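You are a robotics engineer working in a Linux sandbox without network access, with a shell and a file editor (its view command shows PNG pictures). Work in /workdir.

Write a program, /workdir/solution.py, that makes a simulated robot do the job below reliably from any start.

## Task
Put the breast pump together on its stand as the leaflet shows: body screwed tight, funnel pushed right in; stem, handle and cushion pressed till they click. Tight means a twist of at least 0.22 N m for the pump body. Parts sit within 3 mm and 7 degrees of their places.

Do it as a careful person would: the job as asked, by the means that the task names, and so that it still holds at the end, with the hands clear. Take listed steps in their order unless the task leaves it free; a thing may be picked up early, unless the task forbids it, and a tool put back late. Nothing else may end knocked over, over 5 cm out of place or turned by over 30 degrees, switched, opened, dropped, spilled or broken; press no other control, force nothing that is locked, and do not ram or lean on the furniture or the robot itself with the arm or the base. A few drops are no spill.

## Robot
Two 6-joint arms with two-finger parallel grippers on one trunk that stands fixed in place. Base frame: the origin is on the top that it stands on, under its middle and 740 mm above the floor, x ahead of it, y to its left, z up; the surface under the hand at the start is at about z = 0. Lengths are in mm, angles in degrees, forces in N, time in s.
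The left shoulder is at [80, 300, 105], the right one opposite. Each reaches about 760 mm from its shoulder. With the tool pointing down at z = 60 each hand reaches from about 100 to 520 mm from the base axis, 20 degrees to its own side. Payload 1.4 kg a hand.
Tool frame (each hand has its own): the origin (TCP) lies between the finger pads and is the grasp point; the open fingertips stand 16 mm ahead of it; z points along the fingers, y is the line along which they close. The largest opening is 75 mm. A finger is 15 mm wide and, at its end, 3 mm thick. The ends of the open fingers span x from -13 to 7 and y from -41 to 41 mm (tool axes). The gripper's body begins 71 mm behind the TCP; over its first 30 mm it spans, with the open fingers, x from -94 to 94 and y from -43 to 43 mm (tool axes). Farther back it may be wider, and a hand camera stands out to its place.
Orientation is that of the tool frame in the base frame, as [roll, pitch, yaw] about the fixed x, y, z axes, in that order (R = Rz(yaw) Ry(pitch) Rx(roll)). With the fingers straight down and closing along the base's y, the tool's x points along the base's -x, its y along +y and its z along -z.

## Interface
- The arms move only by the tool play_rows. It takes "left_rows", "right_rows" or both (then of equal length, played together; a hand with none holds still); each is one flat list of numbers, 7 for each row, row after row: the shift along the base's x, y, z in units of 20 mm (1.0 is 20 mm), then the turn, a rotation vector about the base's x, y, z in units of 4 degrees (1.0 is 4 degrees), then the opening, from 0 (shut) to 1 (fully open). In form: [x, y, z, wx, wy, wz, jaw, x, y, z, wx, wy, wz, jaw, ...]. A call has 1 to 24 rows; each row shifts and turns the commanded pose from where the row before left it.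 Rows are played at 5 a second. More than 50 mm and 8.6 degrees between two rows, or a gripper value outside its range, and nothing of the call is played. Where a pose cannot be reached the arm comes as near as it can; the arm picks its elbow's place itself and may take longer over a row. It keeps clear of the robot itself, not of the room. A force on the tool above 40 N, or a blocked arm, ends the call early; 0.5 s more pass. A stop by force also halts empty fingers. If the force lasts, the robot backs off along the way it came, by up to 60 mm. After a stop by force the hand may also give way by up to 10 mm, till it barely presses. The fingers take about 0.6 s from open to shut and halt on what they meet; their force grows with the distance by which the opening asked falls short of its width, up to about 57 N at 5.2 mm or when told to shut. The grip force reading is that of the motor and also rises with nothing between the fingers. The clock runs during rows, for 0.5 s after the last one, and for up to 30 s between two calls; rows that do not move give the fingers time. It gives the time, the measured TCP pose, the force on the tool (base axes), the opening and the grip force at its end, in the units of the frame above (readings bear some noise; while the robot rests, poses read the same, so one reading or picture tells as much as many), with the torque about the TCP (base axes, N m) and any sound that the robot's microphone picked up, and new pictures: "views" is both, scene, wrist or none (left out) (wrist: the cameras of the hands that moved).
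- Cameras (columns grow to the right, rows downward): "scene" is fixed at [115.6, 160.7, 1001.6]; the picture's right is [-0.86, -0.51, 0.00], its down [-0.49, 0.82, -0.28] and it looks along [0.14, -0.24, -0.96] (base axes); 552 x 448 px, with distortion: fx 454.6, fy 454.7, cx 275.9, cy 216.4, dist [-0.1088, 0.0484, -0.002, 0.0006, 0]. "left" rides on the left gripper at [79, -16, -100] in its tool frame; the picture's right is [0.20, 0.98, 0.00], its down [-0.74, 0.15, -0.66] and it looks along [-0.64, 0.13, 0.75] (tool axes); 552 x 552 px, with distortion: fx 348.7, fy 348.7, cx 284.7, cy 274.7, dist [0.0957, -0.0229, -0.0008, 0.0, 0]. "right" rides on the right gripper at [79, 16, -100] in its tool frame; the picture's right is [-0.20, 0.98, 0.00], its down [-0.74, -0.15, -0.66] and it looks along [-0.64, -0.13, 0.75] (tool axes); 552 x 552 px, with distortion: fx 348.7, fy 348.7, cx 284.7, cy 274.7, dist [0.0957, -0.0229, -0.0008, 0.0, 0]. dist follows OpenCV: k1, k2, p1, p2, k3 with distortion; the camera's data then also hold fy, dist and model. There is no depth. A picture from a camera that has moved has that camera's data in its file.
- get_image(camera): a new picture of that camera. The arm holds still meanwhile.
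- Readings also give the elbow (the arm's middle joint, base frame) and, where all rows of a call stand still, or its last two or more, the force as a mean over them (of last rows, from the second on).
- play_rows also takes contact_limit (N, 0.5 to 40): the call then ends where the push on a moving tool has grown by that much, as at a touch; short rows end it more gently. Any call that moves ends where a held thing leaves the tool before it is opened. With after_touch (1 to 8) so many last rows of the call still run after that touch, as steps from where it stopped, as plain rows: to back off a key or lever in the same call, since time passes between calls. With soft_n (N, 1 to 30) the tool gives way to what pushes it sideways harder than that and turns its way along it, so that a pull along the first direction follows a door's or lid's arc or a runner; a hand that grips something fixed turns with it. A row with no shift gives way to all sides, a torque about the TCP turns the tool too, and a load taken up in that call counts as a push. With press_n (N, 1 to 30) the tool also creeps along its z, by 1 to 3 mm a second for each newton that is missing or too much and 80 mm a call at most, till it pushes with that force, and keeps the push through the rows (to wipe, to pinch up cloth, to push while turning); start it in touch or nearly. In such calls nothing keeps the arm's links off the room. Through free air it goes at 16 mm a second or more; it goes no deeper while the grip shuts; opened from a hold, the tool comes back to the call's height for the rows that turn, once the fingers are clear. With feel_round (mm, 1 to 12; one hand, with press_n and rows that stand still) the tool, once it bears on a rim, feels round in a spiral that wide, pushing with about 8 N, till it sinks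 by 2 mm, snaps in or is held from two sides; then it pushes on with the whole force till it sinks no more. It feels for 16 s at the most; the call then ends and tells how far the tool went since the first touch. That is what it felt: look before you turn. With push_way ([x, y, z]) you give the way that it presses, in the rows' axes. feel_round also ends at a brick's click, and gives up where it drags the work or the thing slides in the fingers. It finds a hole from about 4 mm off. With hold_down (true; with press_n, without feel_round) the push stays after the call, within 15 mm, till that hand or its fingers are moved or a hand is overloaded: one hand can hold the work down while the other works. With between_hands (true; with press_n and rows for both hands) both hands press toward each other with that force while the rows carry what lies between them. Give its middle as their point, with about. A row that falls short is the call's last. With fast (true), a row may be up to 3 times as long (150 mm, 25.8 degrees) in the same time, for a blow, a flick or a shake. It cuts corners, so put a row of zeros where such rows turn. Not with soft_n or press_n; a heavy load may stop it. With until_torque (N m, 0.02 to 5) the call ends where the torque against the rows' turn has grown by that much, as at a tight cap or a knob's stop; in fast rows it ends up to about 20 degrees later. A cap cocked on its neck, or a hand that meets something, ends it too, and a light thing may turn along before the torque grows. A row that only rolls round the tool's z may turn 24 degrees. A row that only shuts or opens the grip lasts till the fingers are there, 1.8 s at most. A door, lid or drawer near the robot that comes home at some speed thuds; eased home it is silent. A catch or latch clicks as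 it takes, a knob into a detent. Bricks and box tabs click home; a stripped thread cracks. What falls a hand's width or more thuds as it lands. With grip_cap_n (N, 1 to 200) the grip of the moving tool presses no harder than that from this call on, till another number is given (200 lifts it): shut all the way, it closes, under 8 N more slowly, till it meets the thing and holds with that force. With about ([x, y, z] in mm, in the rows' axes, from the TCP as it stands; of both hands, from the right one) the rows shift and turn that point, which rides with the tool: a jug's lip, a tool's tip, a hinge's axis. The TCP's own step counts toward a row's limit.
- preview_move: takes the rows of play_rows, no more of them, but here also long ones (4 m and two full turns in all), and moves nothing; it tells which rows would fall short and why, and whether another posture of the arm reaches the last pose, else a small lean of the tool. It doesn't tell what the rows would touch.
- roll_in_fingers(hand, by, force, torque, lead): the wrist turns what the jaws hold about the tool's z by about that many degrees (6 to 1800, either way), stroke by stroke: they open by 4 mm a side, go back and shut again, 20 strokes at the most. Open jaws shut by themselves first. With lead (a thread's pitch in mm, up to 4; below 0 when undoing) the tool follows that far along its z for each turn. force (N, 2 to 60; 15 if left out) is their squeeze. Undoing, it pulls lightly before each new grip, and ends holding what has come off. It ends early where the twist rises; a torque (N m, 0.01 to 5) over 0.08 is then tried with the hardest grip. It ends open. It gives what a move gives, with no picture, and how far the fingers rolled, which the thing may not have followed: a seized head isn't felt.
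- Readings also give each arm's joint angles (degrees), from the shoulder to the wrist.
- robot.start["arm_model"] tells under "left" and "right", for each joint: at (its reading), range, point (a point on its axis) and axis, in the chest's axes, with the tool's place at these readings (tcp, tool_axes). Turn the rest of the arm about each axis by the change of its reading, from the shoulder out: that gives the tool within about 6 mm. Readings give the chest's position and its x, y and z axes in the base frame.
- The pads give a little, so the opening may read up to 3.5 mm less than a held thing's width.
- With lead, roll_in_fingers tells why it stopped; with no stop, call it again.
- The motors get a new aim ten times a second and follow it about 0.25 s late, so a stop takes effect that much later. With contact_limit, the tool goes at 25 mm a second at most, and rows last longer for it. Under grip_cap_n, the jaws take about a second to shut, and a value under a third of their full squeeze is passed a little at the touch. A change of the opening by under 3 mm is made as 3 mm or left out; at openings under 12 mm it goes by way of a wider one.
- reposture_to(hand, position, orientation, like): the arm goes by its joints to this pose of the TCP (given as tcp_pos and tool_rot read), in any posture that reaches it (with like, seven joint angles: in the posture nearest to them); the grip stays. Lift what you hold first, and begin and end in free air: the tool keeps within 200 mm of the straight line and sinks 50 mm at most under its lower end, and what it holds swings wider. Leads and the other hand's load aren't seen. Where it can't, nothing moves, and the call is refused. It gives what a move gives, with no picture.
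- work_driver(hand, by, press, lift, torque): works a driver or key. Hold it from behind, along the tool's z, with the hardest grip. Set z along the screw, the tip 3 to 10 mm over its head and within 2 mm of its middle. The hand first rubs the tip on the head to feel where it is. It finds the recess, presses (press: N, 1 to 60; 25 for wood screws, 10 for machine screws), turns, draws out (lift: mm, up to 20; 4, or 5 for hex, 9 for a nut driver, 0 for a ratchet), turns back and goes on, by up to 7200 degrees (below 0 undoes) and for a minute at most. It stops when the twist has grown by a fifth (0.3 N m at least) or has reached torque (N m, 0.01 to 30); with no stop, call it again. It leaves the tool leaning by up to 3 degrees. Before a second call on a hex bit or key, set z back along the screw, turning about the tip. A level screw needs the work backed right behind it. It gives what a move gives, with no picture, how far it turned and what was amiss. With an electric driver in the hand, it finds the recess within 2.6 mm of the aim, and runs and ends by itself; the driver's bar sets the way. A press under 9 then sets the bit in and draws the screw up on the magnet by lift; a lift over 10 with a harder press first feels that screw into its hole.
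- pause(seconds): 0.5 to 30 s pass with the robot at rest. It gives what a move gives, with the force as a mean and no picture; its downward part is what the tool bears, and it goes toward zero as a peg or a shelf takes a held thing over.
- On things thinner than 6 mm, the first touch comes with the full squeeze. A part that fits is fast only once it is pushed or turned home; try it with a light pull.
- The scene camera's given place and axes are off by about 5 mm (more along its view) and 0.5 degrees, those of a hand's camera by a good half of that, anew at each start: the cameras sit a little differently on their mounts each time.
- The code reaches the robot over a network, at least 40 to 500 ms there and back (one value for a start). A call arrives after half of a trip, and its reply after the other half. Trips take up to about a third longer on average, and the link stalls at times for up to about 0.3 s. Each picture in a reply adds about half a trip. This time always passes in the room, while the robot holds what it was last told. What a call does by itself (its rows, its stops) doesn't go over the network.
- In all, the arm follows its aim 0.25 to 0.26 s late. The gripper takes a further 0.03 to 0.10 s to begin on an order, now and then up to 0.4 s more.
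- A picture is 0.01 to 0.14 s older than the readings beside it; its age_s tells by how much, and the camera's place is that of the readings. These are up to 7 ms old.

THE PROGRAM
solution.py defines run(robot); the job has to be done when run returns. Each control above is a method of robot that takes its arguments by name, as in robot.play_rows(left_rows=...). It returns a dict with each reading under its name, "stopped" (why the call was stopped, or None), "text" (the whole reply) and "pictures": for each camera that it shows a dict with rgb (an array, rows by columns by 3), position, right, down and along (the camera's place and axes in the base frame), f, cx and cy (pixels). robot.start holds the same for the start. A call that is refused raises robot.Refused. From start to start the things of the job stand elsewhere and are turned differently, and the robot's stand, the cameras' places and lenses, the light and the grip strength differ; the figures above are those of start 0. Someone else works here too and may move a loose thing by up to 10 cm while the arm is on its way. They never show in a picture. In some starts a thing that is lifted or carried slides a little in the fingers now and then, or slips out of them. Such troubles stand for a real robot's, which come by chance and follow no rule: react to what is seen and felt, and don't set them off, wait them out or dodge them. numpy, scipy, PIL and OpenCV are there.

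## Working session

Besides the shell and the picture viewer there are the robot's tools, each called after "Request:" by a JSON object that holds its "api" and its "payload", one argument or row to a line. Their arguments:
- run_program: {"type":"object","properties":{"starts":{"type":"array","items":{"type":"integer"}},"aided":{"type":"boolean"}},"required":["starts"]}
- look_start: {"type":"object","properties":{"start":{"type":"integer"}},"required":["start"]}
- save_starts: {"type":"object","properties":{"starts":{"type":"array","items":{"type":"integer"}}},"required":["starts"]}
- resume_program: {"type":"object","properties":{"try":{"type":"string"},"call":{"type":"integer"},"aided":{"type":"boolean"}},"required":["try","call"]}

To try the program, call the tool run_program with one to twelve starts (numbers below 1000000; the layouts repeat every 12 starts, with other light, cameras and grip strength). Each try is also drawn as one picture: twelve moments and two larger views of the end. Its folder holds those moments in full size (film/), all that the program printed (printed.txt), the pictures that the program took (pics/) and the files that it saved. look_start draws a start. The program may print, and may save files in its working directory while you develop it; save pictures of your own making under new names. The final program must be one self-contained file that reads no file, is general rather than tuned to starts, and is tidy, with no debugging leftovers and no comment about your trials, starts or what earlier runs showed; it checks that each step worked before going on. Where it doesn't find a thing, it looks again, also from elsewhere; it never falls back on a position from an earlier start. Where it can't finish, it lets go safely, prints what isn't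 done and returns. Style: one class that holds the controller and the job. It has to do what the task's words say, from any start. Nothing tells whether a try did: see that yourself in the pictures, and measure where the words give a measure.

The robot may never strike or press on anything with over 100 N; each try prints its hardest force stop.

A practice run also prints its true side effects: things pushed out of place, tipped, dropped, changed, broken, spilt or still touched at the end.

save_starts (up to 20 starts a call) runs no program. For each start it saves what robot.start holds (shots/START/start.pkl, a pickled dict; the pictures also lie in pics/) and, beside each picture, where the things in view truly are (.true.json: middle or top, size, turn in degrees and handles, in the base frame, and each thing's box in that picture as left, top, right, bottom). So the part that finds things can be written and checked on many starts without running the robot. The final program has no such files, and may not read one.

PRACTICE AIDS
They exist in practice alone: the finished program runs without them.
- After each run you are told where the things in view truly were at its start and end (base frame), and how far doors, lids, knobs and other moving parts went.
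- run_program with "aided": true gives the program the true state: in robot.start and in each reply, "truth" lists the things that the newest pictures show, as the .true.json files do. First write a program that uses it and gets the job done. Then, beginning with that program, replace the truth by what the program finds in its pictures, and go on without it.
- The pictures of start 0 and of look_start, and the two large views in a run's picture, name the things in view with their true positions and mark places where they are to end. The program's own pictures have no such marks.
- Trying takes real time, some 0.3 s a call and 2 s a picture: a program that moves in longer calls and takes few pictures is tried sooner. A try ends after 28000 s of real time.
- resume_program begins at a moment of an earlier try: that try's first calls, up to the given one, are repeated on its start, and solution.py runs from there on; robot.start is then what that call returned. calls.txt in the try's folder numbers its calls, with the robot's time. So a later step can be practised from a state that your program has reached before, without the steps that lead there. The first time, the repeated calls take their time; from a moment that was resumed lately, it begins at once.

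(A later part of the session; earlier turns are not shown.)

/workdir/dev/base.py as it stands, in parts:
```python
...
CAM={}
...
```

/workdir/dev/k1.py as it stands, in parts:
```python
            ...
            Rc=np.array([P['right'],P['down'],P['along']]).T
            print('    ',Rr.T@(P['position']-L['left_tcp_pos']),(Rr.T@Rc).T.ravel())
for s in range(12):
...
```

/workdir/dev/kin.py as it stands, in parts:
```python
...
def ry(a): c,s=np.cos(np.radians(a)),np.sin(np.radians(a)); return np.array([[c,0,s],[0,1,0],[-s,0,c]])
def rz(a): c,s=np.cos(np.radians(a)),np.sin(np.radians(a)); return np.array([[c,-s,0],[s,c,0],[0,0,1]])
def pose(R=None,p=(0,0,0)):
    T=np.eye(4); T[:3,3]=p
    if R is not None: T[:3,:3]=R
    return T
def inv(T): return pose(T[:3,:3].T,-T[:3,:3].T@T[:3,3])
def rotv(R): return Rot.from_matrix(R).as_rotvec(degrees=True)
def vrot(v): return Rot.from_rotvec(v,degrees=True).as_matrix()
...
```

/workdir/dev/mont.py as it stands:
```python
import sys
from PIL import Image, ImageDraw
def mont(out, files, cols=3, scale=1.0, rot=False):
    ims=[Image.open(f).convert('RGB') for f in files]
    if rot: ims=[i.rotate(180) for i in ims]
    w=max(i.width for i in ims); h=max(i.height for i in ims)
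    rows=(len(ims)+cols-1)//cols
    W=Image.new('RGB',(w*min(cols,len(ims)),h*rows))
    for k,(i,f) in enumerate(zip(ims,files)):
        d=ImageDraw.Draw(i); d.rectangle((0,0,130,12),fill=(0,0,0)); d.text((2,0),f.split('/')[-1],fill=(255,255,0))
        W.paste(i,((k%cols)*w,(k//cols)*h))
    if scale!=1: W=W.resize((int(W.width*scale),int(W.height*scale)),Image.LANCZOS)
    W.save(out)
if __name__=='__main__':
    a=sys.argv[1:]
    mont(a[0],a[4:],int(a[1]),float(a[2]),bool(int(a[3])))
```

View /workdir/pics/m.png

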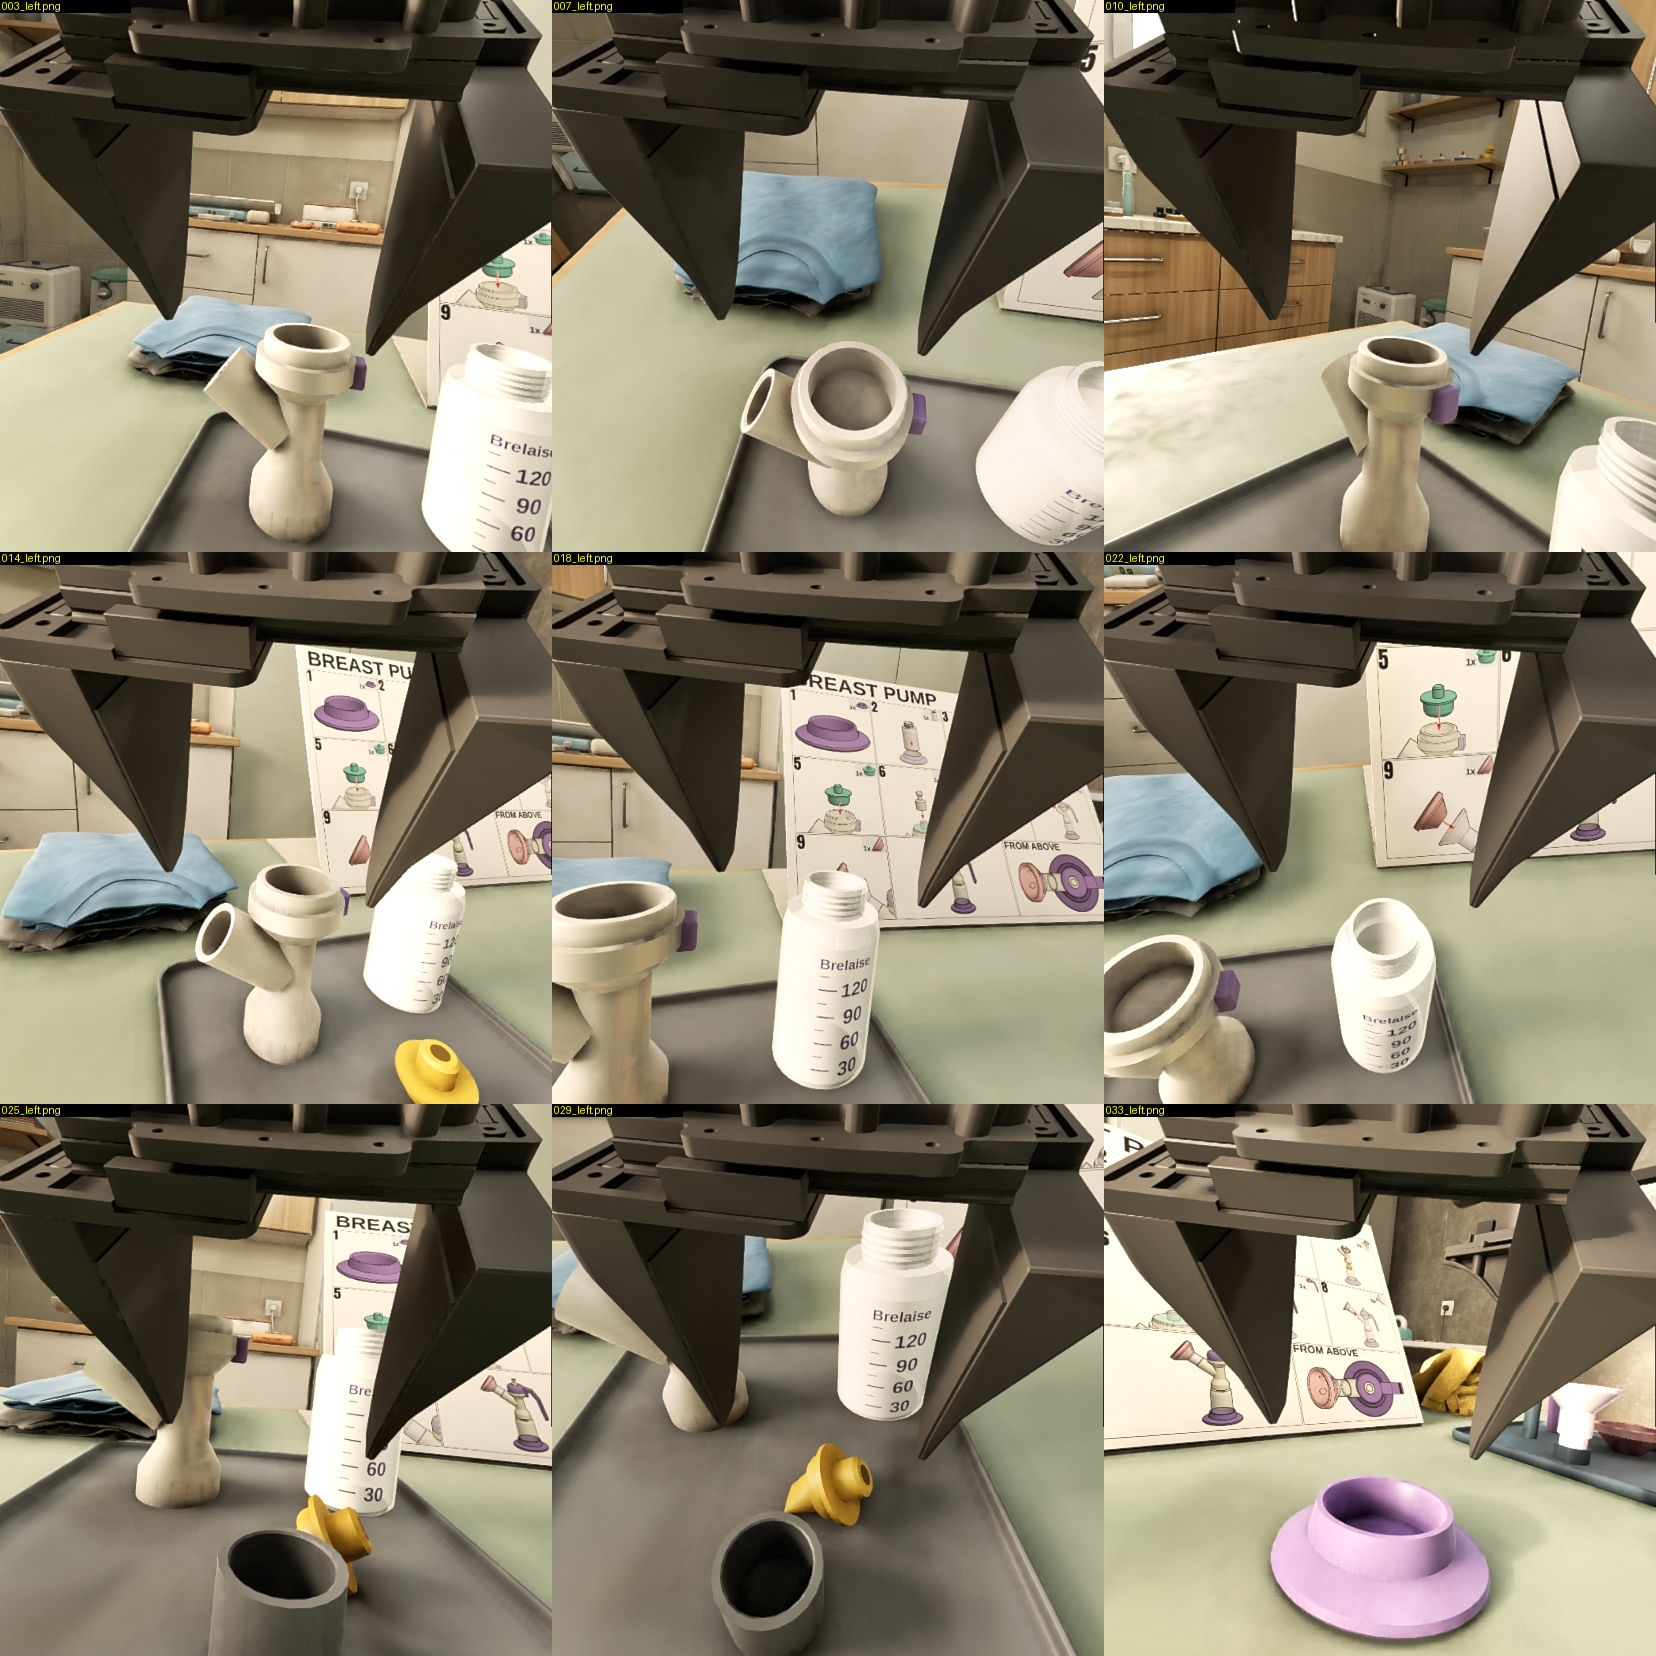

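View /workdir/pics/m2.png

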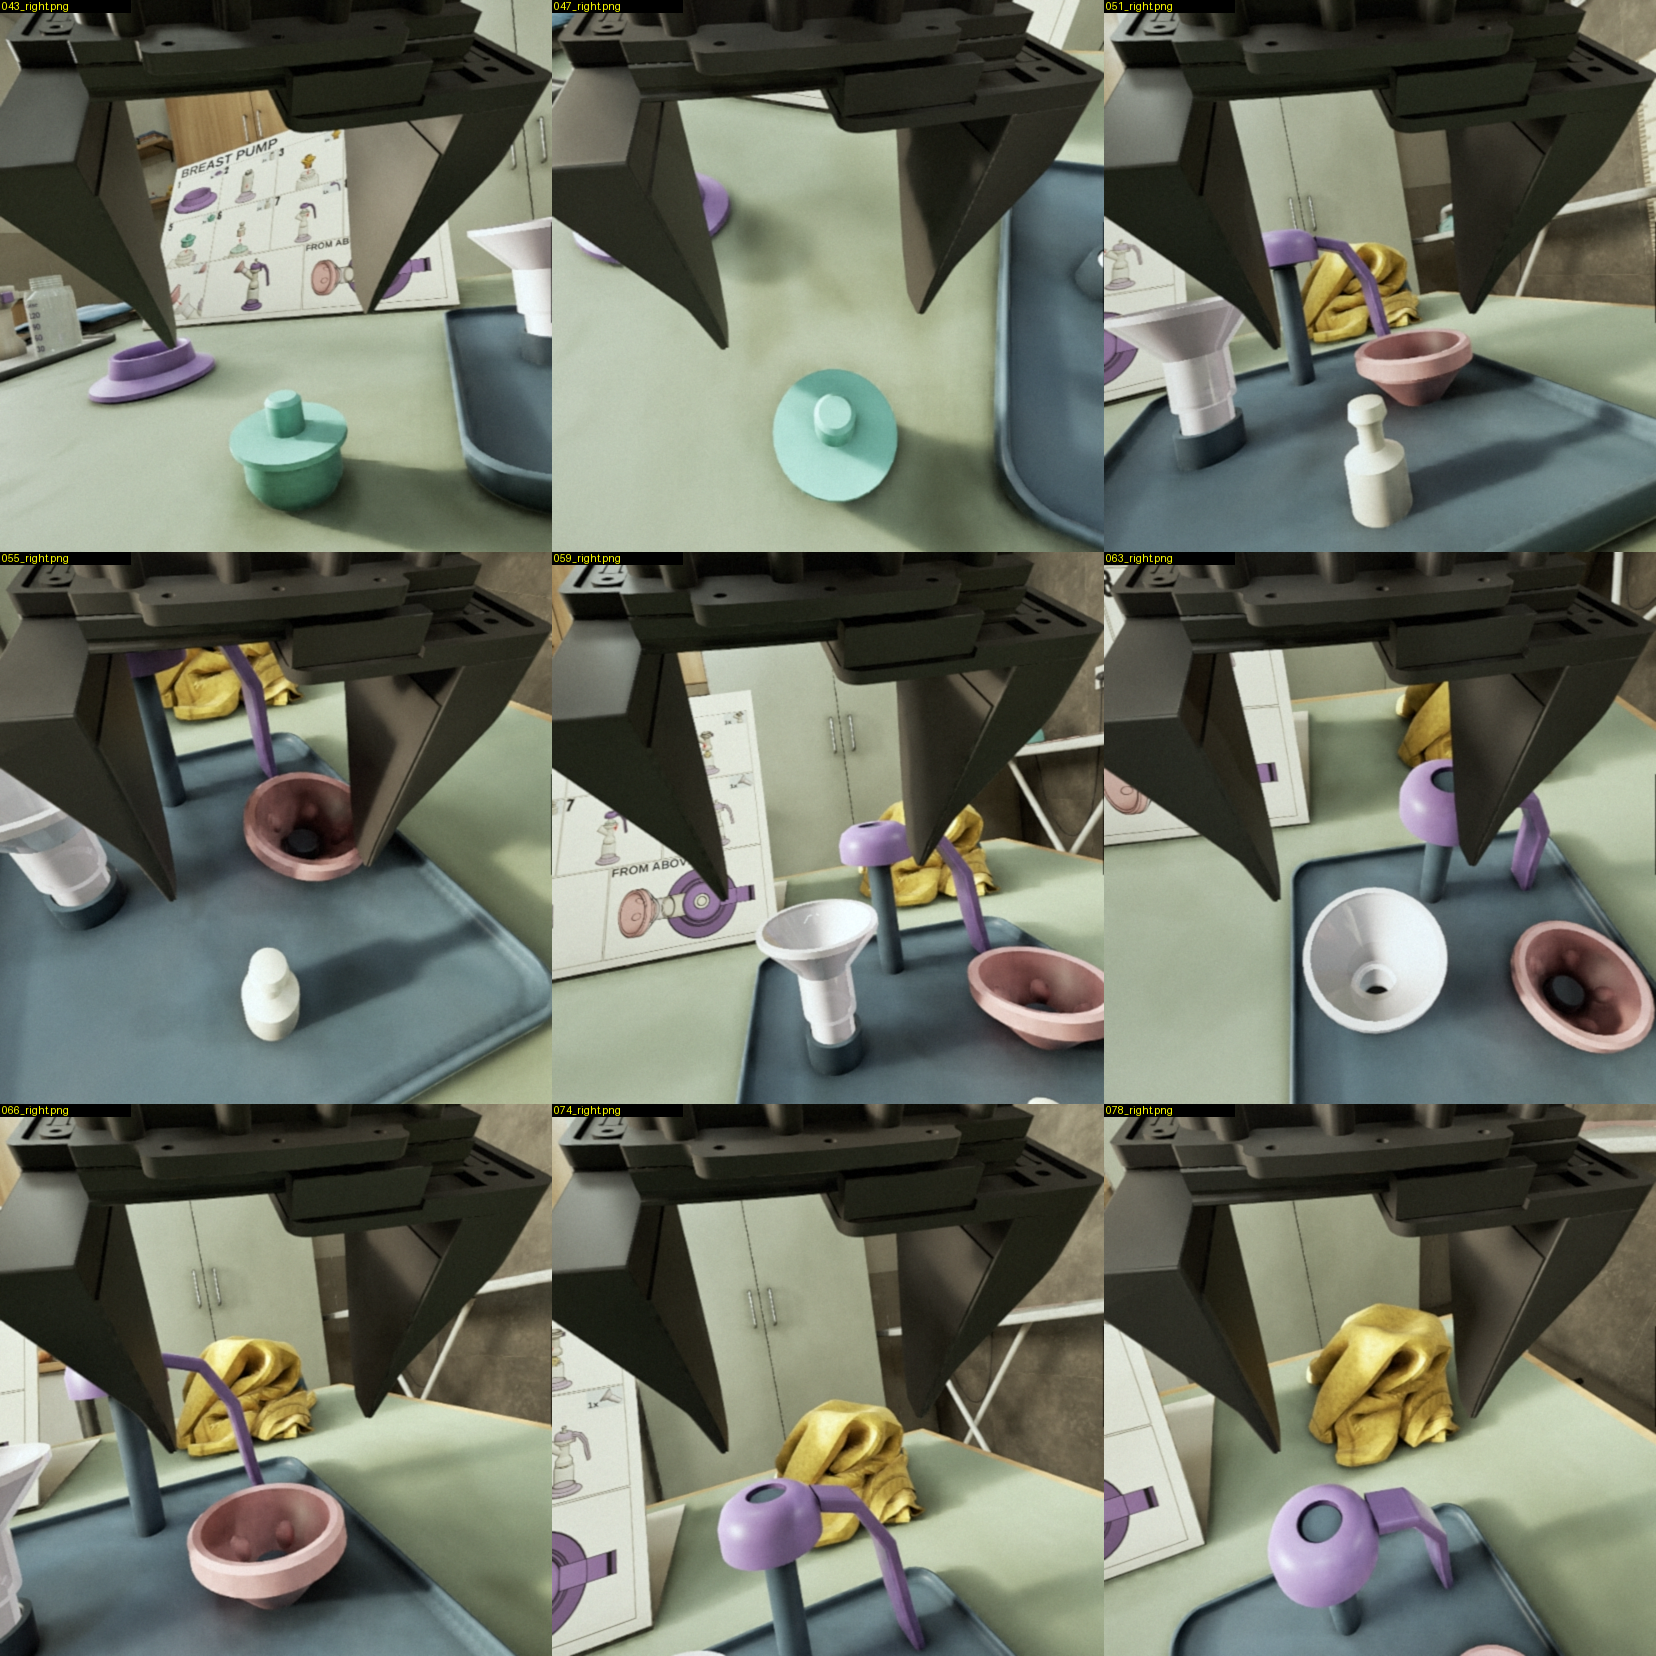

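```bash
cd /workdir; d=runs/004_start1/pics; python3 dev/mont.py pics/m.png 2 1 1 $d/087_left.png $d/088_right.png $d/087_scene.png $d/088_scene.png
```

```text
(no output)
```

View /workdir/pics/m.png

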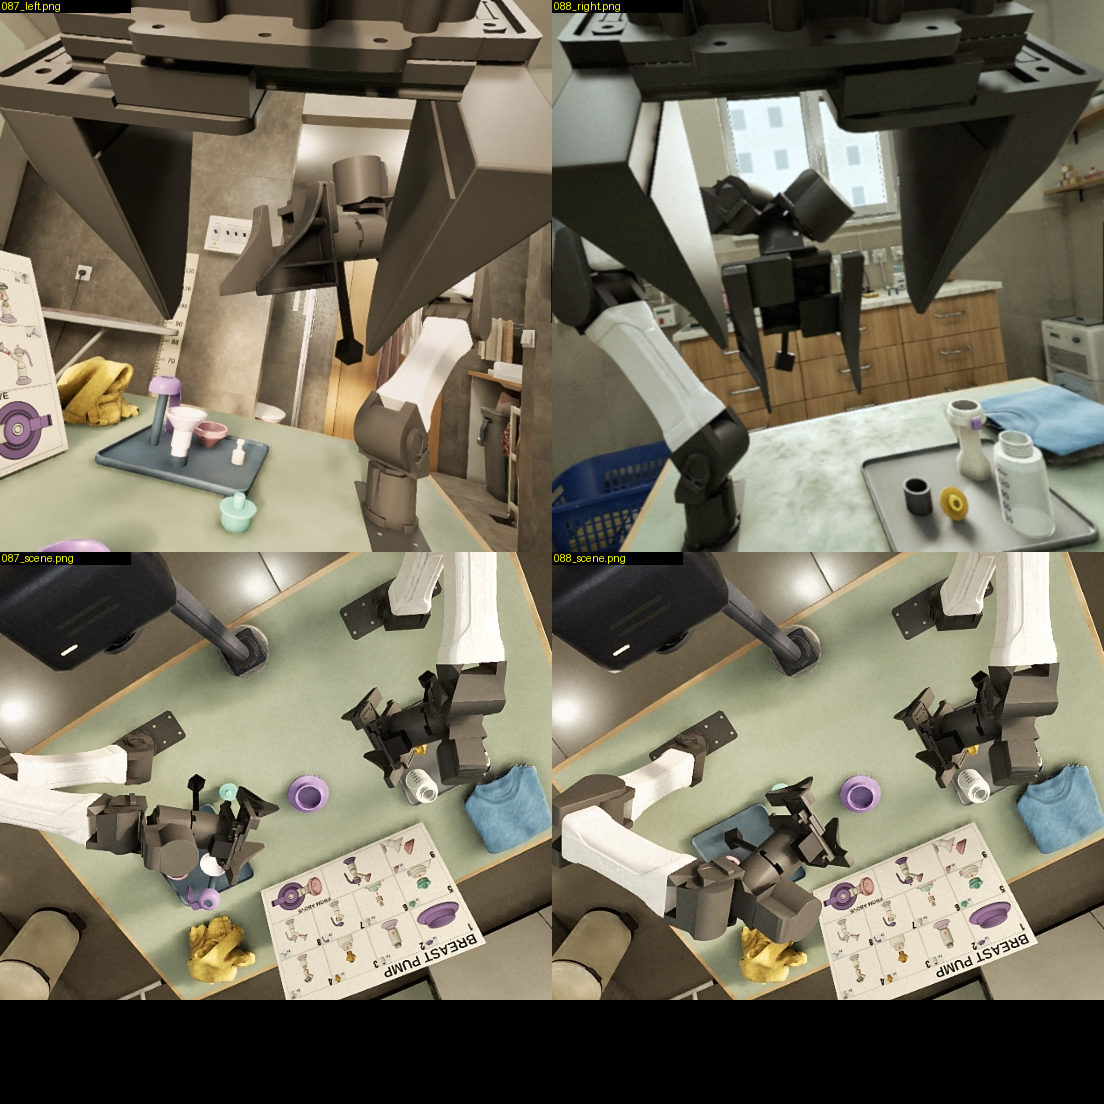

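```bash
cd /workdir; cat > dev/vis.py <<'EOF'
from kin import *
import cv2
from types import SimpleNamespace as NS
from scipy.spatial import ConvexHull

def apply(T, P): return np.asarray(P, float) @ T[:3, :3].T + T[:3, 3]
def unit(v): return v / (np.linalg.norm(v, axis=-1, keepdims=True) + 1e-12)

def lathe(profile, T=np.eye(4), n=60):
    a = np.array(profile, float); b = np.roll(a, -1, 0)
    keep = (a[:, 0] > 0) | (b[:, 0] > 0)
    nrm = unit(np.c_[(b - a)[:, 1], -(b - a)[:, 0]]); prev = np.roll(nrm, 1, 0)
    t = np.arange(n) * 2 * np.pi / n; h = np.pi / n
    def ring(rz_, ang): return np.stack([rz_[:, :1] * np.cos(ang), rz_[:, :1] * np.sin(ang), rz_[:, 1:] + 0 * ang], -1).reshape(-1, 3)
    c = a[:, 0] > 0; m = keep & (np.abs(nrm[:, 0]) > 0.02)
    sharp = np.r_[np.repeat((nrm * prev).sum(1)[c] < 0.85, n), np.zeros(m.sum() * n, bool)]
    A = np.r_[ring(a[c], t - h), ring(a[m], t)]; B = np.r_[ring(a[c], t + h), ring(b[m], t)]
    N1 = np.r_[ring(prev[c], t), ring(nrm[m], t - h)]; N2 = np.r_[ring(nrm[c], t), ring(nrm[m], t + h)]
    A[:c.sum() * n, :2] *= 1 + h * h / 3; B[:c.sum() * n, :2] *= 1 + h * h / 3
    return moved(NS(A=A, B=B, N1=N1, N2=N2, sharp=sharp, solids=[('lathe', np.eye(4), np.c_[a, b][keep], A)]), T)

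def hull(points):
    P = np.array(points, float); H = ConvexHull(P); rows = []
    for f, (tri, nb) in enumerate(zip(H.simplices, H.neighbors)):
        for k in range(3):
            n1, n2 = H.equations[f, :3], H.equations[nb[k], :3]
            if nb[k] > f and n1 @ n2 < 0.9999: rows.append((P[tri[k - 1]], P[tri[k - 2]], n1, n2))
    A, B, N1, N2 = np.array(rows).transpose(1, 0, 2)
    return NS(A=A, B=B, N1=N1, N2=N2, sharp=(N1 * N2).sum(1) < 0.85, solids=[('hull', np.eye(4), np.unique(H.equations.round(6), axis=0), P)])

def prism(xz, half):
    half = np.broadcast_to(half, len(xz))
    return hull([(x, s * w, z) for (x, z), w in zip(xz, half) for s in (-1, 1)])

def moved(s, T):
    R = T[:3, :3]
    return NS(A=apply(T, s.A), B=apply(T, s.B), N1=s.N1 @ R.T, N2=s.N2 @ R.T, sharp=s.sharp, solids=[(k, T @ F, d, p) for k, F, d, p in s.solids])

def union(*shapes):
    u = NS(**{k: np.concatenate([getattr(s, k) for s in shapes]) for k in ('A', 'B', 'N1', 'N2', 'sharp')})
    u.solids = [x for s in shapes for x in s.solids]
    return u

def first_hit(solids, eye, P):
    """Share of the way from the eye to each point at which a solid is first met (inf for none)."""
    best = np.full(len(P), np.inf)
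    for kind, F, data, _ in solids:
        o = (eye - F[:3, 3]) @ F[:3, :3]; d = (P - eye) @ F[:3, :3]
        with np.errstate(all='ignore'):
            if kind == 'hull':
                rate = d @ data[:, :3].T; t = -(data[:, :3] @ o + data[:, 3]) / rate
                near = np.where(rate < 0, t, 0).max(1); far = np.where(rate >= 0, t, np.inf).min(1)
                best = np.minimum(best, np.where((near < far) & (near > 0), near, np.inf)); continue
            r0, z0, r1, z1 = data.T; dr, dz = r1 - r0, z1 - z0
            u = r0 * dz + dr * (o[2] - z0); v = dr * d[:, 2:]
            a = dz * dz * (d[:, :2] ** 2).sum(1)[:, None] - v * v
            b = dz * dz * (d[:, :2] @ o[:2])[:, None] - u * v
            root = np.sqrt(np.where(np.abs(dz) < 1e-3, 0, b * b - a * (dz * dz * (o[:2] @ o[:2]) - u * u)))
            for t in ((-b - root) / a, (-b + root) / a):
                r = np.hypot(o[0] + t * d[:, :1], o[1] + t * d[:, 1:2]) - r0; z = o[2] + t * d[:, 2:] - z0
                s = (r * dr + z * dz) / (dr * dr + dz * dz)
                ok = (t > 0) & (s >= 0) & (s <= 1) & (np.abs(r * dz - z * dr) < 0.05 * np.hypot(dr, dz))
                best = np.minimum(best, np.where(ok, t, np.inf).min(1))
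    return best

def make_view(pic, T=None):
    img = cv2.GaussianBlur(np.asarray(pic['rgb'], np.float32), (0, 0), 0.7)
    if T is None: T = pose(Rot.from_matrix(np.array([pic['right'], pic['down'], pic['along']]).T).as_matrix(), pic['position'])
    y = img.mean(2); opp = np.dstack([y, 1.2 * (img[..., 0] - img[..., 1]), 0.8 * (img[..., 2] - y) * 1.5])
    return NS(T=T, rgb=np.asarray(pic['rgb']), img=img, gx=cv2.Scharr(opp, -1, 1, 0) / 32, gy=cv2.Scharr(opp, -1, 0, 1) / 32,
              f=np.array([pic['f'], pic.get('fy', pic['f'])]), c=np.array([pic['cx'], pic['cy']]), dist=np.array(pic['dist'], float), blocked=None)

def project(v, Pc):
    x = Pc[..., :2] / np.maximum(Pc[..., 2:], 1.0); x = np.clip(x, -1.3, 1.3)
    r2 = (x * x).sum(-1, keepdims=True); k1, k2, p1, p2, k3 = v.dist
    xy = x[..., :1] * x[..., 1:]
    x = x * (1 + r2 * (k1 + r2 * (k2 + r2 * k3))) + 2 * xy * [p1, p2] + (r2 + 2 * x * x) * [p2, p1]
    return x * v.f + v.c

def rays(v, px):
    K = np.array([[v.f[0], 0, v.c[0]], [0, v.f[1], v.c[1]], [0, 0, 1]])
    x = cv2.undistortPoints(np.asarray(px, float).reshape(-1, 1, 2), K, v.dist).reshape(-1, 2)
    return unit(np.c_[x, np.ones(len(x))])

def sample(img, px):
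    px = np.asarray(px, np.float32); flat = px.reshape(-1, 2); n = len(flat); pad = -n % 256
    m = np.r_[flat, np.zeros((pad, 2), np.float32)].reshape(-1, 256, 2)
    out = cv2.remap(img, m, None, cv2.INTER_LINEAR, borderMode=cv2.BORDER_CONSTANT)
    return out.reshape(n + pad, -1)[:n].reshape(px.shape[:-1] + img.shape[2:])

def outline(v, shape, C, others=(), step=2.5):
    """Points on the visible edges of a shape at pose C in the camera's frame."""
    eye = inv(C)[:3, 3]; to = eye - (shape.A + shape.B) / 2
    f1, f2 = (shape.N1 * to).sum(1) > 0, (shape.N2 * to).sum(1) > 0
    idx = np.flatnonzero((f1 != f2) | (shape.sharp & f1))
    a, b = project(v, apply(C, shape.A[idx])), project(v, apply(C, shape.B[idx]))
    size = np.linalg.norm(b - a, axis=1); n = np.clip(np.round(size / step), 1, 80).astype(int)
    k = np.repeat(np.arange(len(idx)), n); s = (np.arange(n.sum()) - np.repeat(np.cumsum(n) - n, n) + 0.5) / n[k]
    e = idx[k]; P = shape.A[e] + (shape.B[e] - shape.A[e]) * s[:, None]
    out = unit(shape.N1[e] + shape.N2[e]); Pc = apply(C, P); px = project(v, Pc)
    H, W = v.rgb.shape[:2]
    inside = (px[:, 0] > 3) & (px[:, 0] < W - 4) & (px[:, 1] > 3) & (px[:, 1] < H - 4) & (Pc[:, 2] > 15)
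    own = first_hit(shape.solids, eye, P + 0.35 * out) > 1
    ok = own & inside
    if len(others): ok &= first_hit(others, np.zeros(3), apply(C, P + 0.35 * out)) > 1
    t = unit(b - a)[k]; nrm = np.c_[t[:, 1], -t[:, 0]]
    nrm *= np.where(((project(v, apply(C, P + out)) - px) * nrm).sum(1) < 0, -1, 1)[:, None]
    rim = (f1 != f2)[e]; w = np.minimum(size / n, 2 * step)[k] / step * np.where(rim, 1.0, 0.5)
    return NS(P=P[ok], Pc=Pc[ok], px=px[ok], n=nrm[ok], w=w[ok], rim=rim[ok], e=e[ok], s=s[ok], shown=w[ok].sum() / max(w[own].sum(), 1e-6))

def strength(v, px, n):
    gx, gy = sample(v.gx, px), sample(v.gy, px)
    across = np.linalg.norm(gx * n[..., :1] + gy * n[..., 1:], axis=-1)
    along = np.linalg.norm(gx * n[..., 1:] - gy * n[..., :1], axis=-1)
    return np.maximum(across - 0.8 * along, 0)

def match(v, o, reach):
    """Offset along each normal to the likeliest image edge, and how clear that edge is."""
    offs = np.arange(-np.ceil(reach) - 1, np.ceil(reach) + 1.1, 0.5)
    g = strength(v, o.px[:, None] + offs[:, None] * o.n[:, None], o.n[:, None])
    mid = g[:, 1:-1]; peak = (mid >= g[:, :-2]) & (mid > g[:, 2:])
    merit = peak * mid / (mid + 6) * np.exp(-0.5 * (offs[1:-1] / (0.7 * reach)) ** 2)
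    k = merit.argmax(1); i = np.arange(len(k))
    l, m, r = g[i, np.maximum(k - 1, 0)], g[i, k + 1], g[i, np.minimum(k + 3, len(offs) - 1)]
    off = offs[k + 1] + np.clip(0.5 * (l - r) / np.minimum(l - 2 * m + r, -1e-6), -0.5, 0.5)
    return off, (merit[i, k] > 0) * m * m / (m * m + 9)

def jacobian(v, o, C, centre):
    """Change of each normal offset with a turn (degrees) about centre and a shift of the shape, in its own axes."""
    d = (project(v, o.Pc[:, None] + 0.1 * np.eye(3)) - o.px[:, None]) / 0.1
    g = (d * o.n[:, None]).sum(2) @ C[:3, :3]
    return np.c_[np.radians(np.cross(o.P - centre, g)), g]

def nudge(x, centre):
    R = vrot(x[:3]); return pose(R, centre - R @ centre + x[3:])

def offset(T, centre):
    return np.r_[rotv(T[:3, :3]), apply(T, centre) - centre]

def refine(v, shape, C, prior, info, centre, others=(), reaches=(6, 4, 3, 2, 1.5, 1.5)):
    H = np.zeros((6, 6)); quality = 0; o = None
    for reach in reaches:
        o = outline(v, shape, C, others)
        if len(o.w) < 12: return NS(C=C, H=H, quality=0, shown=0, n=0)
        off, clear = match(v, o, reach); J = jacobian(v, o, C, centre)
        x = np.zeros(6); x0 = offset(inv(C) @ prior, centre)
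        for _ in range(4):
            res = off - J @ x
            w = o.w * clear / (1 + (res / (0.35 * reach)) ** 2) ** 2 * 0.25
            H = J.T @ (J * w[:, None])
            x = np.linalg.solve(H + info, J.T @ (w * off) + info @ x0)
        C = C @ nudge(x, centre)
        quality = (o.w * clear * np.exp(-0.5 * ((off - J @ x) / 0.7) ** 2)).sum() / o.w.sum()
    return NS(C=C, H=H, quality=quality, shown=o.shown, n=o.w.sum())

def slide(v, shape, C, centre, span, others=(), depths=(0.92, 0.96, 1, 1.04, 1.08), keep=4):
    """Poses, best first, at which the outline meets image edges when shifted by up to span pixels."""
    found = []; mid = apply(C, centre); u0 = project(v, mid)
    o = outline(v, shape, C, others, step=4)
    if len(o.w) < 8: return []
    lo = np.maximum(o.px.min(0) - span - 12, 0).astype(int); hi = (o.px.max(0) + span + 12).astype(int)
    gx, gy = (g[lo[1]:hi[1], lo[0]:hi[0]] for g in (v.gx, v.gy))
    maps = []
    for a in np.arange(8) * np.pi / 8:
        g = np.maximum(np.linalg.norm(gx * np.cos(a) + gy * np.sin(a), axis=2) - 0.8 * np.linalg.norm(gx * np.sin(a) - gy * np.cos(a), axis=2), 0).astype(np.float32)
        g = cv2.GaussianBlur(cv2.dilate(g / (g + 5), np.ones((3, 3), np.uint8)), (0, 0), 1.0)
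        maps.append(np.pad(g, 2 * span + 40, constant_values=0.15))
    bins = np.round(np.arctan2(o.n[:, 1], o.n[:, 0]) / np.pi * 8).astype(int) % 8
    for depth in depths:
        px = np.round(u0 + (o.px - u0) / depth - lo).astype(int) + span + 40
        S = np.zeros((2 * span + 1, 2 * span + 1), np.float32)
        for (x, y), b, w in zip(px, bins, o.w): S += w * maps[b][y:y + 2 * span + 1, x:x + 2 * span + 1]
        S /= o.w.sum()
        ys, xs = np.nonzero(S == cv2.dilate(S, np.ones((7, 7), np.uint8)))
        for i in np.argsort(-S[ys, xs])[:keep]: found.append((S[ys[i], xs[i]], xs[i] - span, ys[i] - span, depth))
    out = []
    for s, dx, dy, depth in sorted(found, reverse=True)[:keep]:
        ray = rays(v, u0 + (dx, dy))[0]; K = C.copy(); K[:3, 3] += ray / ray[2] * mid[2] * depth - mid
        out.append(K)
    return out

def draw(v, items, zoom=3, pad=15, others=()):
    os_ = [outline(v, s, C, others, step=1.5) for s, C in items]
    px = np.concatenate([o.px for o in os_])
    if not len(px): return np.zeros((50,50,3),np.uint8)
    lo = np.maximum(px.min(0) - pad, 0).astype(int); hi = (px.max(0) + pad).astype(int)
    crop = v.rgb[lo[1]:hi[1], lo[0]:hi[0]]
    if zoom > 20: zoom = zoom / max(crop.shape[:2])
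    im = cv2.resize(crop, None, fx=zoom, fy=zoom, interpolation=cv2.INTER_CUBIC)
    for j,o in enumerate(os_):
        for p, r in zip(((o.px - lo + 0.5) * zoom - 0.5).round().astype(int), o.rim):
            if 0 <= p[1] < im.shape[0]-1 and 0 <= p[0] < im.shape[1]-1: im[p[1]:p[1]+1+(zoom>2.5), p[0]:p[0]+1+(zoom>2.5)] = [(255, 0, 0),(0,200,0),(255,0,255)][j%3] if r else (0, 0, 255)
    return im[::-1, ::-1] if v.rgb.shape[0] == 552 else im

def tile(ims, path, width=1500):
    rows=[[]]; w=0
    for im in ims:
        if w+im.shape[1]>width and rows[-1]: rows.append([]); w=0
        rows[-1].append(im); w+=im.shape[1]
    W=max(sum(i.shape[1] for i in r) for r in rows); out=np.zeros((sum(max(i.shape[0] for i in r) for r in rows),W,3),np.uint8); y=0
    for r in rows:
        x=0
        for i in r: out[y:y+i.shape[0],x:x+i.shape[1]]=i; x+=i.shape[1]
        y+=max(i.shape[0] for i in r)
    cv2.imwrite(path,out[...,::-1])
EOF
cat > dev/m1.py <<'EOF'
from base import *
from vis import *
log=pickle.load(open('/workdir/runs/004_start1/log.pkl','rb'))
def crop(i,h,box,z):
    im=log[i]['pictures'][h]['rgb'][::-1,::-1][box[1]:box[3],box[0]:box[2]]
    return cv2.resize(np.ascontiguousarray(im),None,fx=z,fy=z,interpolation=cv2.INTER_CUBIC)
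tile([crop(3,'left',(195,310,385,550),2.5),crop(12,'left',(185,300,360,520),2.7),crop(15,'left',(210,305,340,545),2.5),crop(24,'left',(222,330,332,430),3.5),crop(41,'right',(230,385,320,535),2.6),crop(47,'right',(195,340,335,530),2.2),crop(35,'right',(222,380,355,515),2.8)],'/workdir/pics/m.png')
EOF
cd dev; python3 m1.py
```

```text
(no output)
```

View /workdir/pics/m.png

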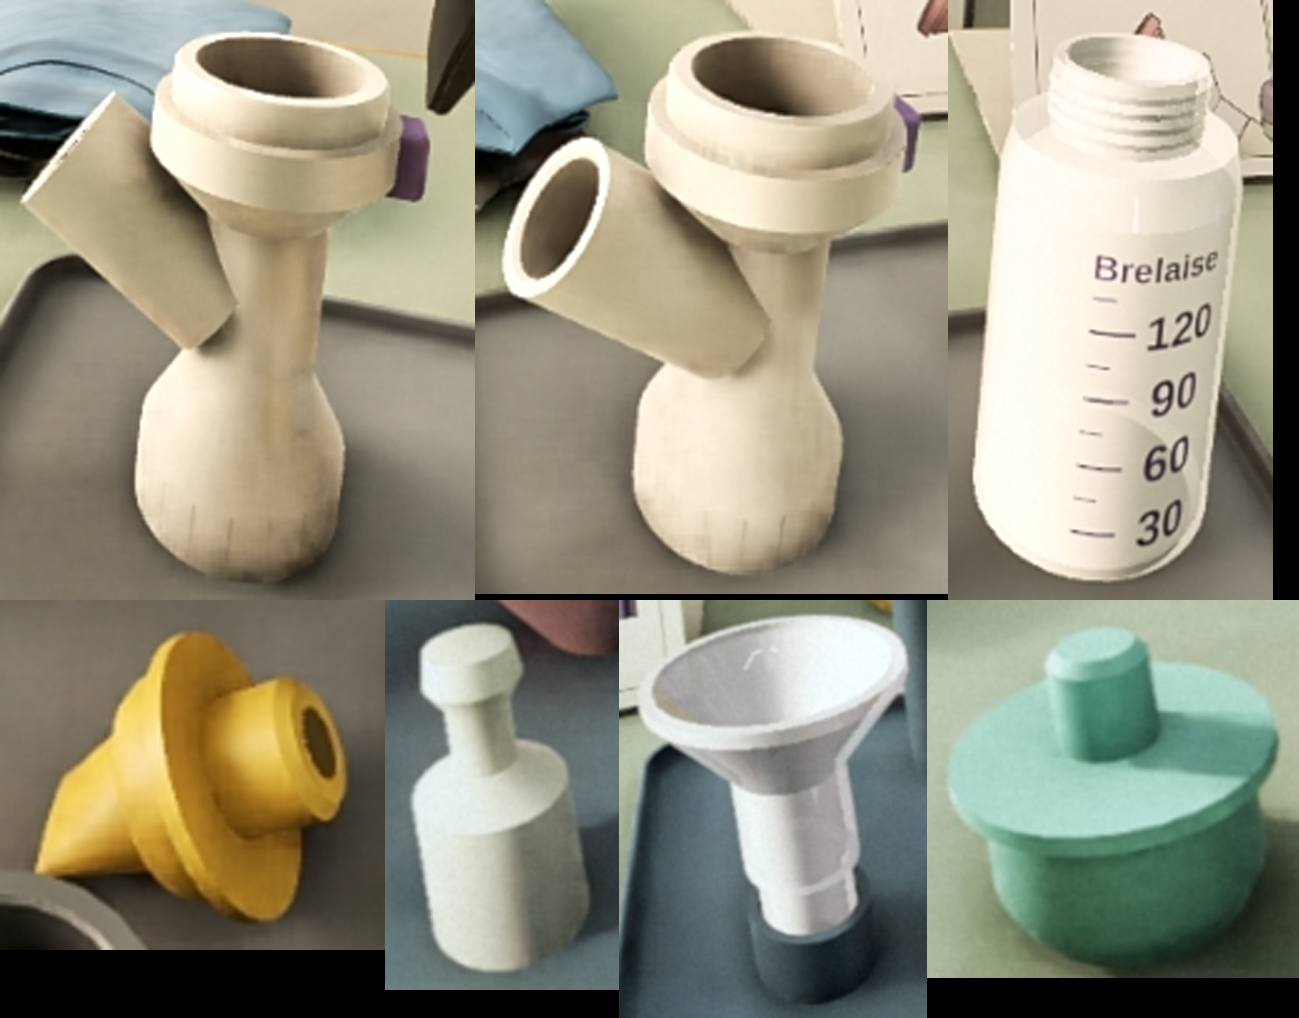

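```bash
cd /workdir; python3 - <<'EOF'
s=open('dev/vis.py').read()
s=s.replace("""rows.append((P[tri[k - 1]], P[tri[k - 2]], n1, n2))
    A, B, N1, N2 = np.array(rows).transpose(1, 0, 2)""","""
                i, j = sorted((tri[k - 1], tri[k - 2])); rows.append(((i, j), (P[i], P[j], n1, n2)))
    A, B, N1, N2 = np.array([r for _, r in sorted(rows, key=lambda r: r[0])]).transpose(1, 0, 2)""").replace("0.9999: \n","0.9999:\n")
open('dev/vis.py','w').write(s)
EOF
cat > dev/param.py <<'EOF'
from vis import *
def box(x0,x1,h,z0,z1): return prism([(x0,z0),(x1,z0),(x1,z1),(x0,z1)],h)
def bar(a,b,t,h):
    a,b=np.array(a,float),np.array(b,float); d=unit(b-a); n=np.array([-d[1],d[0]])*t/2
    return prism([a-n,b-n,b+n,a+n],h)
def stand(p): return lathe([(0,0),(p.R,0),(p.R,p.z1),(p.r2,p.z2),(p.r3,p.z3),(p.r4,p.H),(p.ri,p.H),(p.ri,p.zf),(0,p.zf)])
def bottle(p): return lathe([(0,0),(p.r0,0),(p.R,p.z0),(p.R,p.z1),(p.rn,p.z2),(p.rn,p.H),(p.ri,p.H),(p.ri,p.z2-2),(0,p.z2-2)])
def body(p):
    main=lathe([(0,16),(17.2,16),(17.2,0),(p.r0,0),(p.r0,p.z0),(p.r1,p.z1),(p.r1,p.z2),(p.R,p.z3),(p.R,p.z4),(p.r5,p.z4),(p.r5,p.H-1),(p.r5-1,p.H),(p.ri,p.H),(p.ri,p.zf),(0,p.zf)])
    port=lathe([(0,p.s0),(p.pr,p.s0),(p.pr,p.s1),(p.pi,p.s1),(p.pi,p.s1-20),(0,p.s1-20)],pose(ry(-p.ang),(0,0,p.pz)))
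    return union(main,port,box(20,p.tx,p.th,p.t0,p.t1))
def valve(p):
    main=lathe([(0,p.z0),(p.r0,p.z0),(p.r1,p.z1),(p.r1,p.z2),(p.R,p.z2),(p.R,p.z3),(p.r4,p.z3),(p.r4,p.H-1.2),(p.r4-1.2,p.H),(p.ri,p.H),(p.ri,p.z3),(0,p.z3)])
    return union(main,lathe([(0,0),(p.b0,0),(p.b1,p.z0),(0,p.z0)]))
def diaphragm(p): return lathe([(0,0),(p.r0,0),(p.r1,p.z0),(p.r1,p.z1),(p.R,p.z1),(p.R,p.z2),(p.r3,p.z2),(p.r3,p.H-1.2),(p.r3-1.2,p.H),(0,p.H)])
def stem(p): return lathe([(0,11),(5.8,11),(5.8,0),(p.R,0),(p.R,p.z1),(p.r2,p.z2),(p.r2,p.z3),(p.r4,p.z4),(p.r4,p.z5),(p.r6,p.H),(0,p.H)])
def funnel(p): return lathe([(p.ri,0),(p.r0,0),(p.r0,p.z0),(p.r1,p.z0),(p.r1,p.z1),(p.R,p.z2),(p.R,p.H),(p.r3,p.H),(p.r4,p.z4),(p.r4,p.z0+2),(p.ri,p.z0+2)])
def cushion(p): return lathe([(p.ri,0),(p.r0,0),(p.r1,p.z1),(p.R,p.z1),(p.R,p.z2),(p.r3,p.H),(p.r4,p.H),(p.ri,p.z5)])
def handle(p):
    cap=lathe([(21.5,0),(p.R,0),(p.R,p.z1),(p.r2,p.z2),(p.r3,p.z3),(p.r4,p.H),(p.ri,p.H),(p.ri,p.H-3),(21.5,9)])
    return union(cap,bar((p.x0,p.a0),(p.x1,p.a1),p.t,p.h),bar((p.x1,p.a1),(p.x2,p.a2),p.t,p.h),bar((p.x2,p.a2),(p.x3,p.a3),p.t,p.h))
INIT=dict(
 stand=dict(R=46,z1=3,r2=31,z2=10,r3=29.5,z3=23,r4=28.5,H=24,ri=25.7,zf=4),
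 bottle=dict(r0=22,z0=3,R=25,z1=73,rn=16,z2=81,H=96,ri=13),
 body=dict(r0=21,z0=17,r1=12,z1=32,z2=64,R=24.5,z3=75,z4=85,r5=21.5,H=94,ri=17.5,zf=78,s0=12,s1=55,pr=13.5,pi=10.5,ang=48,pz=38,tx=31,th=6,t0=73,t1=87),
 valve=dict(z0=15,r0=9.5,r1=11.5,z1=19,z2=24,R=16.5,z3=26,r4=7.5,H=37,ri=4,b0=4,b1=7.5),
 diaphragm=dict(r0=14.5,z0=2,r1=16.5,z1=16,R=20.5,z2=18,r3=5.5,H=30),
 stem=dict(R=9.5,z1=15,r2=3.5,z2=19,z3=27,r4=5.5,z4=28.5,z5=32,r6=4.5,H=33),
 funnel=dict(ri=7,r0=10,z0=24,r1=13,z1=46,R=30,z2=67,H=70,r3=27.5,r4=10.5,z4=48),
 cushion=dict(ri=7.5,r0=10,r1=26,z1=21,R=29.5,z2=27,r3=28,H=29,r4=24.5,z5=3),
 handle=dict(R=24.5,z1=10,r2=22.5,z2=16,r3=18,z3=21,r4=12,H=23,ri=9.5,x0=20,a0=16,x1=42,a1=13,x2=60,a2=-25,x3=67,a3=-80,t=5,h=8))
FIX=dict(stand=dict(R=46,H=24),bottle=dict(R=25,H=96),body=dict(H=94),valve=dict(R=16.5,H=37),diaphragm=dict(R=20.5,H=30),stem=dict(R=9.5,H=33),funnel=dict(H=70),cushion=dict(R=29.5,H=29),handle=dict(R=24.5))
def build(name,p): return globals()[name](NS(**p))
def fitshape(name,p,obs,reaches=(8,6,5,4,3,3,2,2,1.5,1.5,1.5),sig=3.):
    keys=list(p); p=dict(p); p0=dict(p); K=len(keys); n=len(obs); ctr=np.array([0,0,p['H']/2])
    for reach in reaches:
        S=build(name,p); Sd=[build(name,{**p,k:p[k]+0.02}) for k in keys]
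        rows=[]
        for i,ob in enumerate(obs):
            o=outline(ob.v,S,ob.C,ob.others,step=1.5); off,clear=match(ob.v,o,reach); J=jacobian(ob.v,o,ob.C,ctr)
            F=np.zeros((len(off),K+6*n)); F[:,K+6*i:K+6*i+6]=J
            for k,D in enumerate(Sd):
                if len(D.A)!=len(S.A): continue
                P=D.A[o.e]+(D.B[o.e]-D.A[o.e])*o.s[:,None]
                F[:,k]=((P-o.P)*J[:,3:]).sum(1)/0.02
            rows.append((F,off,o.w*clear))
        F,off,w0=(np.concatenate(a) for a in zip(*rows)); x=np.zeros(K+6*n)
        info=np.r_[[1/(0.1 if k in FIX[name] else sig)**2 for k in keys],np.tile([.05,.05,.05,.01,.01,.01],n)]
        x0=np.r_[[FIX[name].get(k,p0[k])-p[k] for k in keys],np.zeros(6*n)]
        for _ in range(5):
            w=w0/(1+((off-F@x)/(0.35*reach))**2)**2*0.15
            x=np.linalg.solve(F.T@(F*w[:,None])+np.diag(info),F.T@(w*off)+info*x0)
        for k,d in zip(keys,x): p[k]+=d
        for i,ob in enumerate(obs): ob.C=ob.C@nudge(x[K+6*i:K+6*i+6],ctr)
    return {k:round(float(v),1) for k,v in p.items()}
EOF
cat > dev/m2.py <<'EOF'
from base import *
from param import *
import sys,json
log=pickle.load(open('/workdir/runs/004_start1/log.pkl','rb'))
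NAME=dict(stand='pump stand',bottle='milk collecting bottle',body='pump body',valve='duckbill valve',diaphragm='pump diaphragm',stem='pull stem',funnel='pump funnel',cushion='funnel cushion',handle='pump handle')
def truepose(name,L):
    t=[t for t in L['truth'] if t['name']==NAME[name]][0]
    R=rz(t['yaw']); c=np.array(t['centre'])
    o={'body':(-9.5,0,47),'handle':(22.5,0,-29)}.get(name,(0,0,t['size'][2]/2))
    return pose(R,c-R@np.array(o))
def fingers(h,gap=75):
    return [s for sg in (-1,1) for s in moved(hull([(x,sg*(gap/2+y),z) for x,y,z in [(7,-1,17),(-10,-1,17),(7,4,17),(-10,4,17),(9,-1,-70),(9,22,-70),(-90,-1,-60),(-90,8,-70)]]),inv(CAM[h])).solids]
V=dict(stand=[27,30,65],bottle=[15,18,24,12],body=[3,6,9,12],diaphragm=[35,38],stem=[41,44],funnel=[47,50,41],cushion=[53,41,50,47],handle=[59,62,47])
out={};ims=[]
for name in sys.argv[1:]:
    obs=[];S=build(name,INIT[name]); ctr=np.array([0,0,INIT[name]['H']/2])
    for i in V[name]:
        L=log[i];h=L['hand'];v=make_view(L['pictures'][h]); C0=inv(v.T)@truepose(name,L); ot=fingers(h)
        c=[refine(v,S,C,C0,np.diag([.1,.1,.1,.003,.003,.003]),ctr,ot) for C in slide(v,S,C0,ctr,45,ot)]
        b=max(c,key=lambda r:r.quality); obs.append(NS(v=v,C=b.C,others=ot,C0=C0,q=b.quality))
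    p=fitshape(name,INIT[name],obs); print(name,p)
    S=build(name,p)
    for i,ob in zip(V[name],obs):
        r=refine(ob.v,S,ob.C,ob.C,np.eye(6)*1e-2,ctr,ob.others,(1.5,))
        print('  ',i,round(ob.q,2),round(r.quality,2),offset(inv(ob.C0)@ob.C,ctr))
        ims.append(draw(ob.v,[(S,ob.C)],370,6,ob.others))
tile(ims,'/workdir/pics/m.png')
EOF
cd dev; time python3 m2.py body bottle stand diaphragm stem
```

```text
body {'r0': 21.5, 'z0': 13.9, 'r1': 13.5, 'z1': 28.8, 'z2': 63.9, 'R': 24.8, 'z3': 76.0, 'z4': 86.1, 'r5': 21.6, 'H': 94.0, 'ri': 17.3, 'zf': 76.8, 's0': 8.5, 's1': 52.3, 'pr': 14.6, 'pi': 11.7, 'ang': 54.3, 'pz': 39.5, 'tx': 29.5, 'th': 5.4, 't0': 72.5, 't1': 85.4}
   3 0.45 0.76 [ 1.01 -2.01 -0.31  7.97 -0.83 -0.73]
   6 0.52 0.76 [ 0.37 -2.69  1.06  6.53 -2.19 -1.92]
   9 0.42 0.74 [ 0.18 -2.62 -0.76  9.5  -1.17 -6.45]
   12 0.4 0.71 [ 1.36 -2.16 -0.    4.97 -0.11  1.01]
bottle {'r0': 21.5, 'z0': 3.1, 'R': 25.0, 'z1': 71.8, 'rn': 15.8, 'z2': 81.1, 'H': 96.0, 'ri': 13.5}
   15 0.69 0.71 [ 0.27 -2.38 -0.63  5.43 -2.17 -0.33]
   18 0.56 0.65 [-0.13 -3.03  0.48  6.85 -4.23 -2.17]
   24 0.62 0.65 [ 0.26 -3.03 -1.13  1.95 -4.8  -1.64]
   12 0.61 0.63 [ 1.14 -2.09  0.68  3.61 -1.52  4.52]
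stand {'R': 46.0, 'z1': 3.0, 'r2': 32.1, 'z2': 11.1, 'r3': 29.6, 'z3': 23.0, 'r4': 29.4, 'H': 24.0, 'ri': 26.7, 'zf': 2.1}
   27 0.44 0.63 [ 0.07  2.85 -1.35 -5.25  3.78  0.28]
   30 0.5 0.68 [-0.19  3.64  0.06 -6.53  5.88 -0.96]
   65 0.57 0.65 [-0.35  1.17 -1.32 -3.81 -6.89 -6.69]
diaphragm {'r0': 13.9, 'z0': 4.1, 'r1': 17.0, 'z1': 16.5, 'R': 20.5, 'z2': 18.5, 'r3': 6.5, 'H': 30.0}
   35 0.57 0.74 [ 1.65 -0.59  1.57 -4.23  3.12 -7.95]
   38 0.63 0.74 [ 2.02 -0.75  0.26 -3.21  6.37 -2.85]
stem {'R': 9.5, 'z1': 15.6, 'r2': 4.2, 'z2': 18.8, 'z3': 27.8, 'r4': 6.0, 'z4': 28.8, 'z5': 31.3, 'r6': 5.5, 'H': 33.0}
   41 0.55 0.66 [-0.37 -0.74 -2.2   2.83  2.23 -9.82]
   44 0.61 0.71 [-0.96 -1.29  0.22  0.58 -2.   -3.74]
real	0m3.825s
user	0m5.103s
sys	0m0.168s
```

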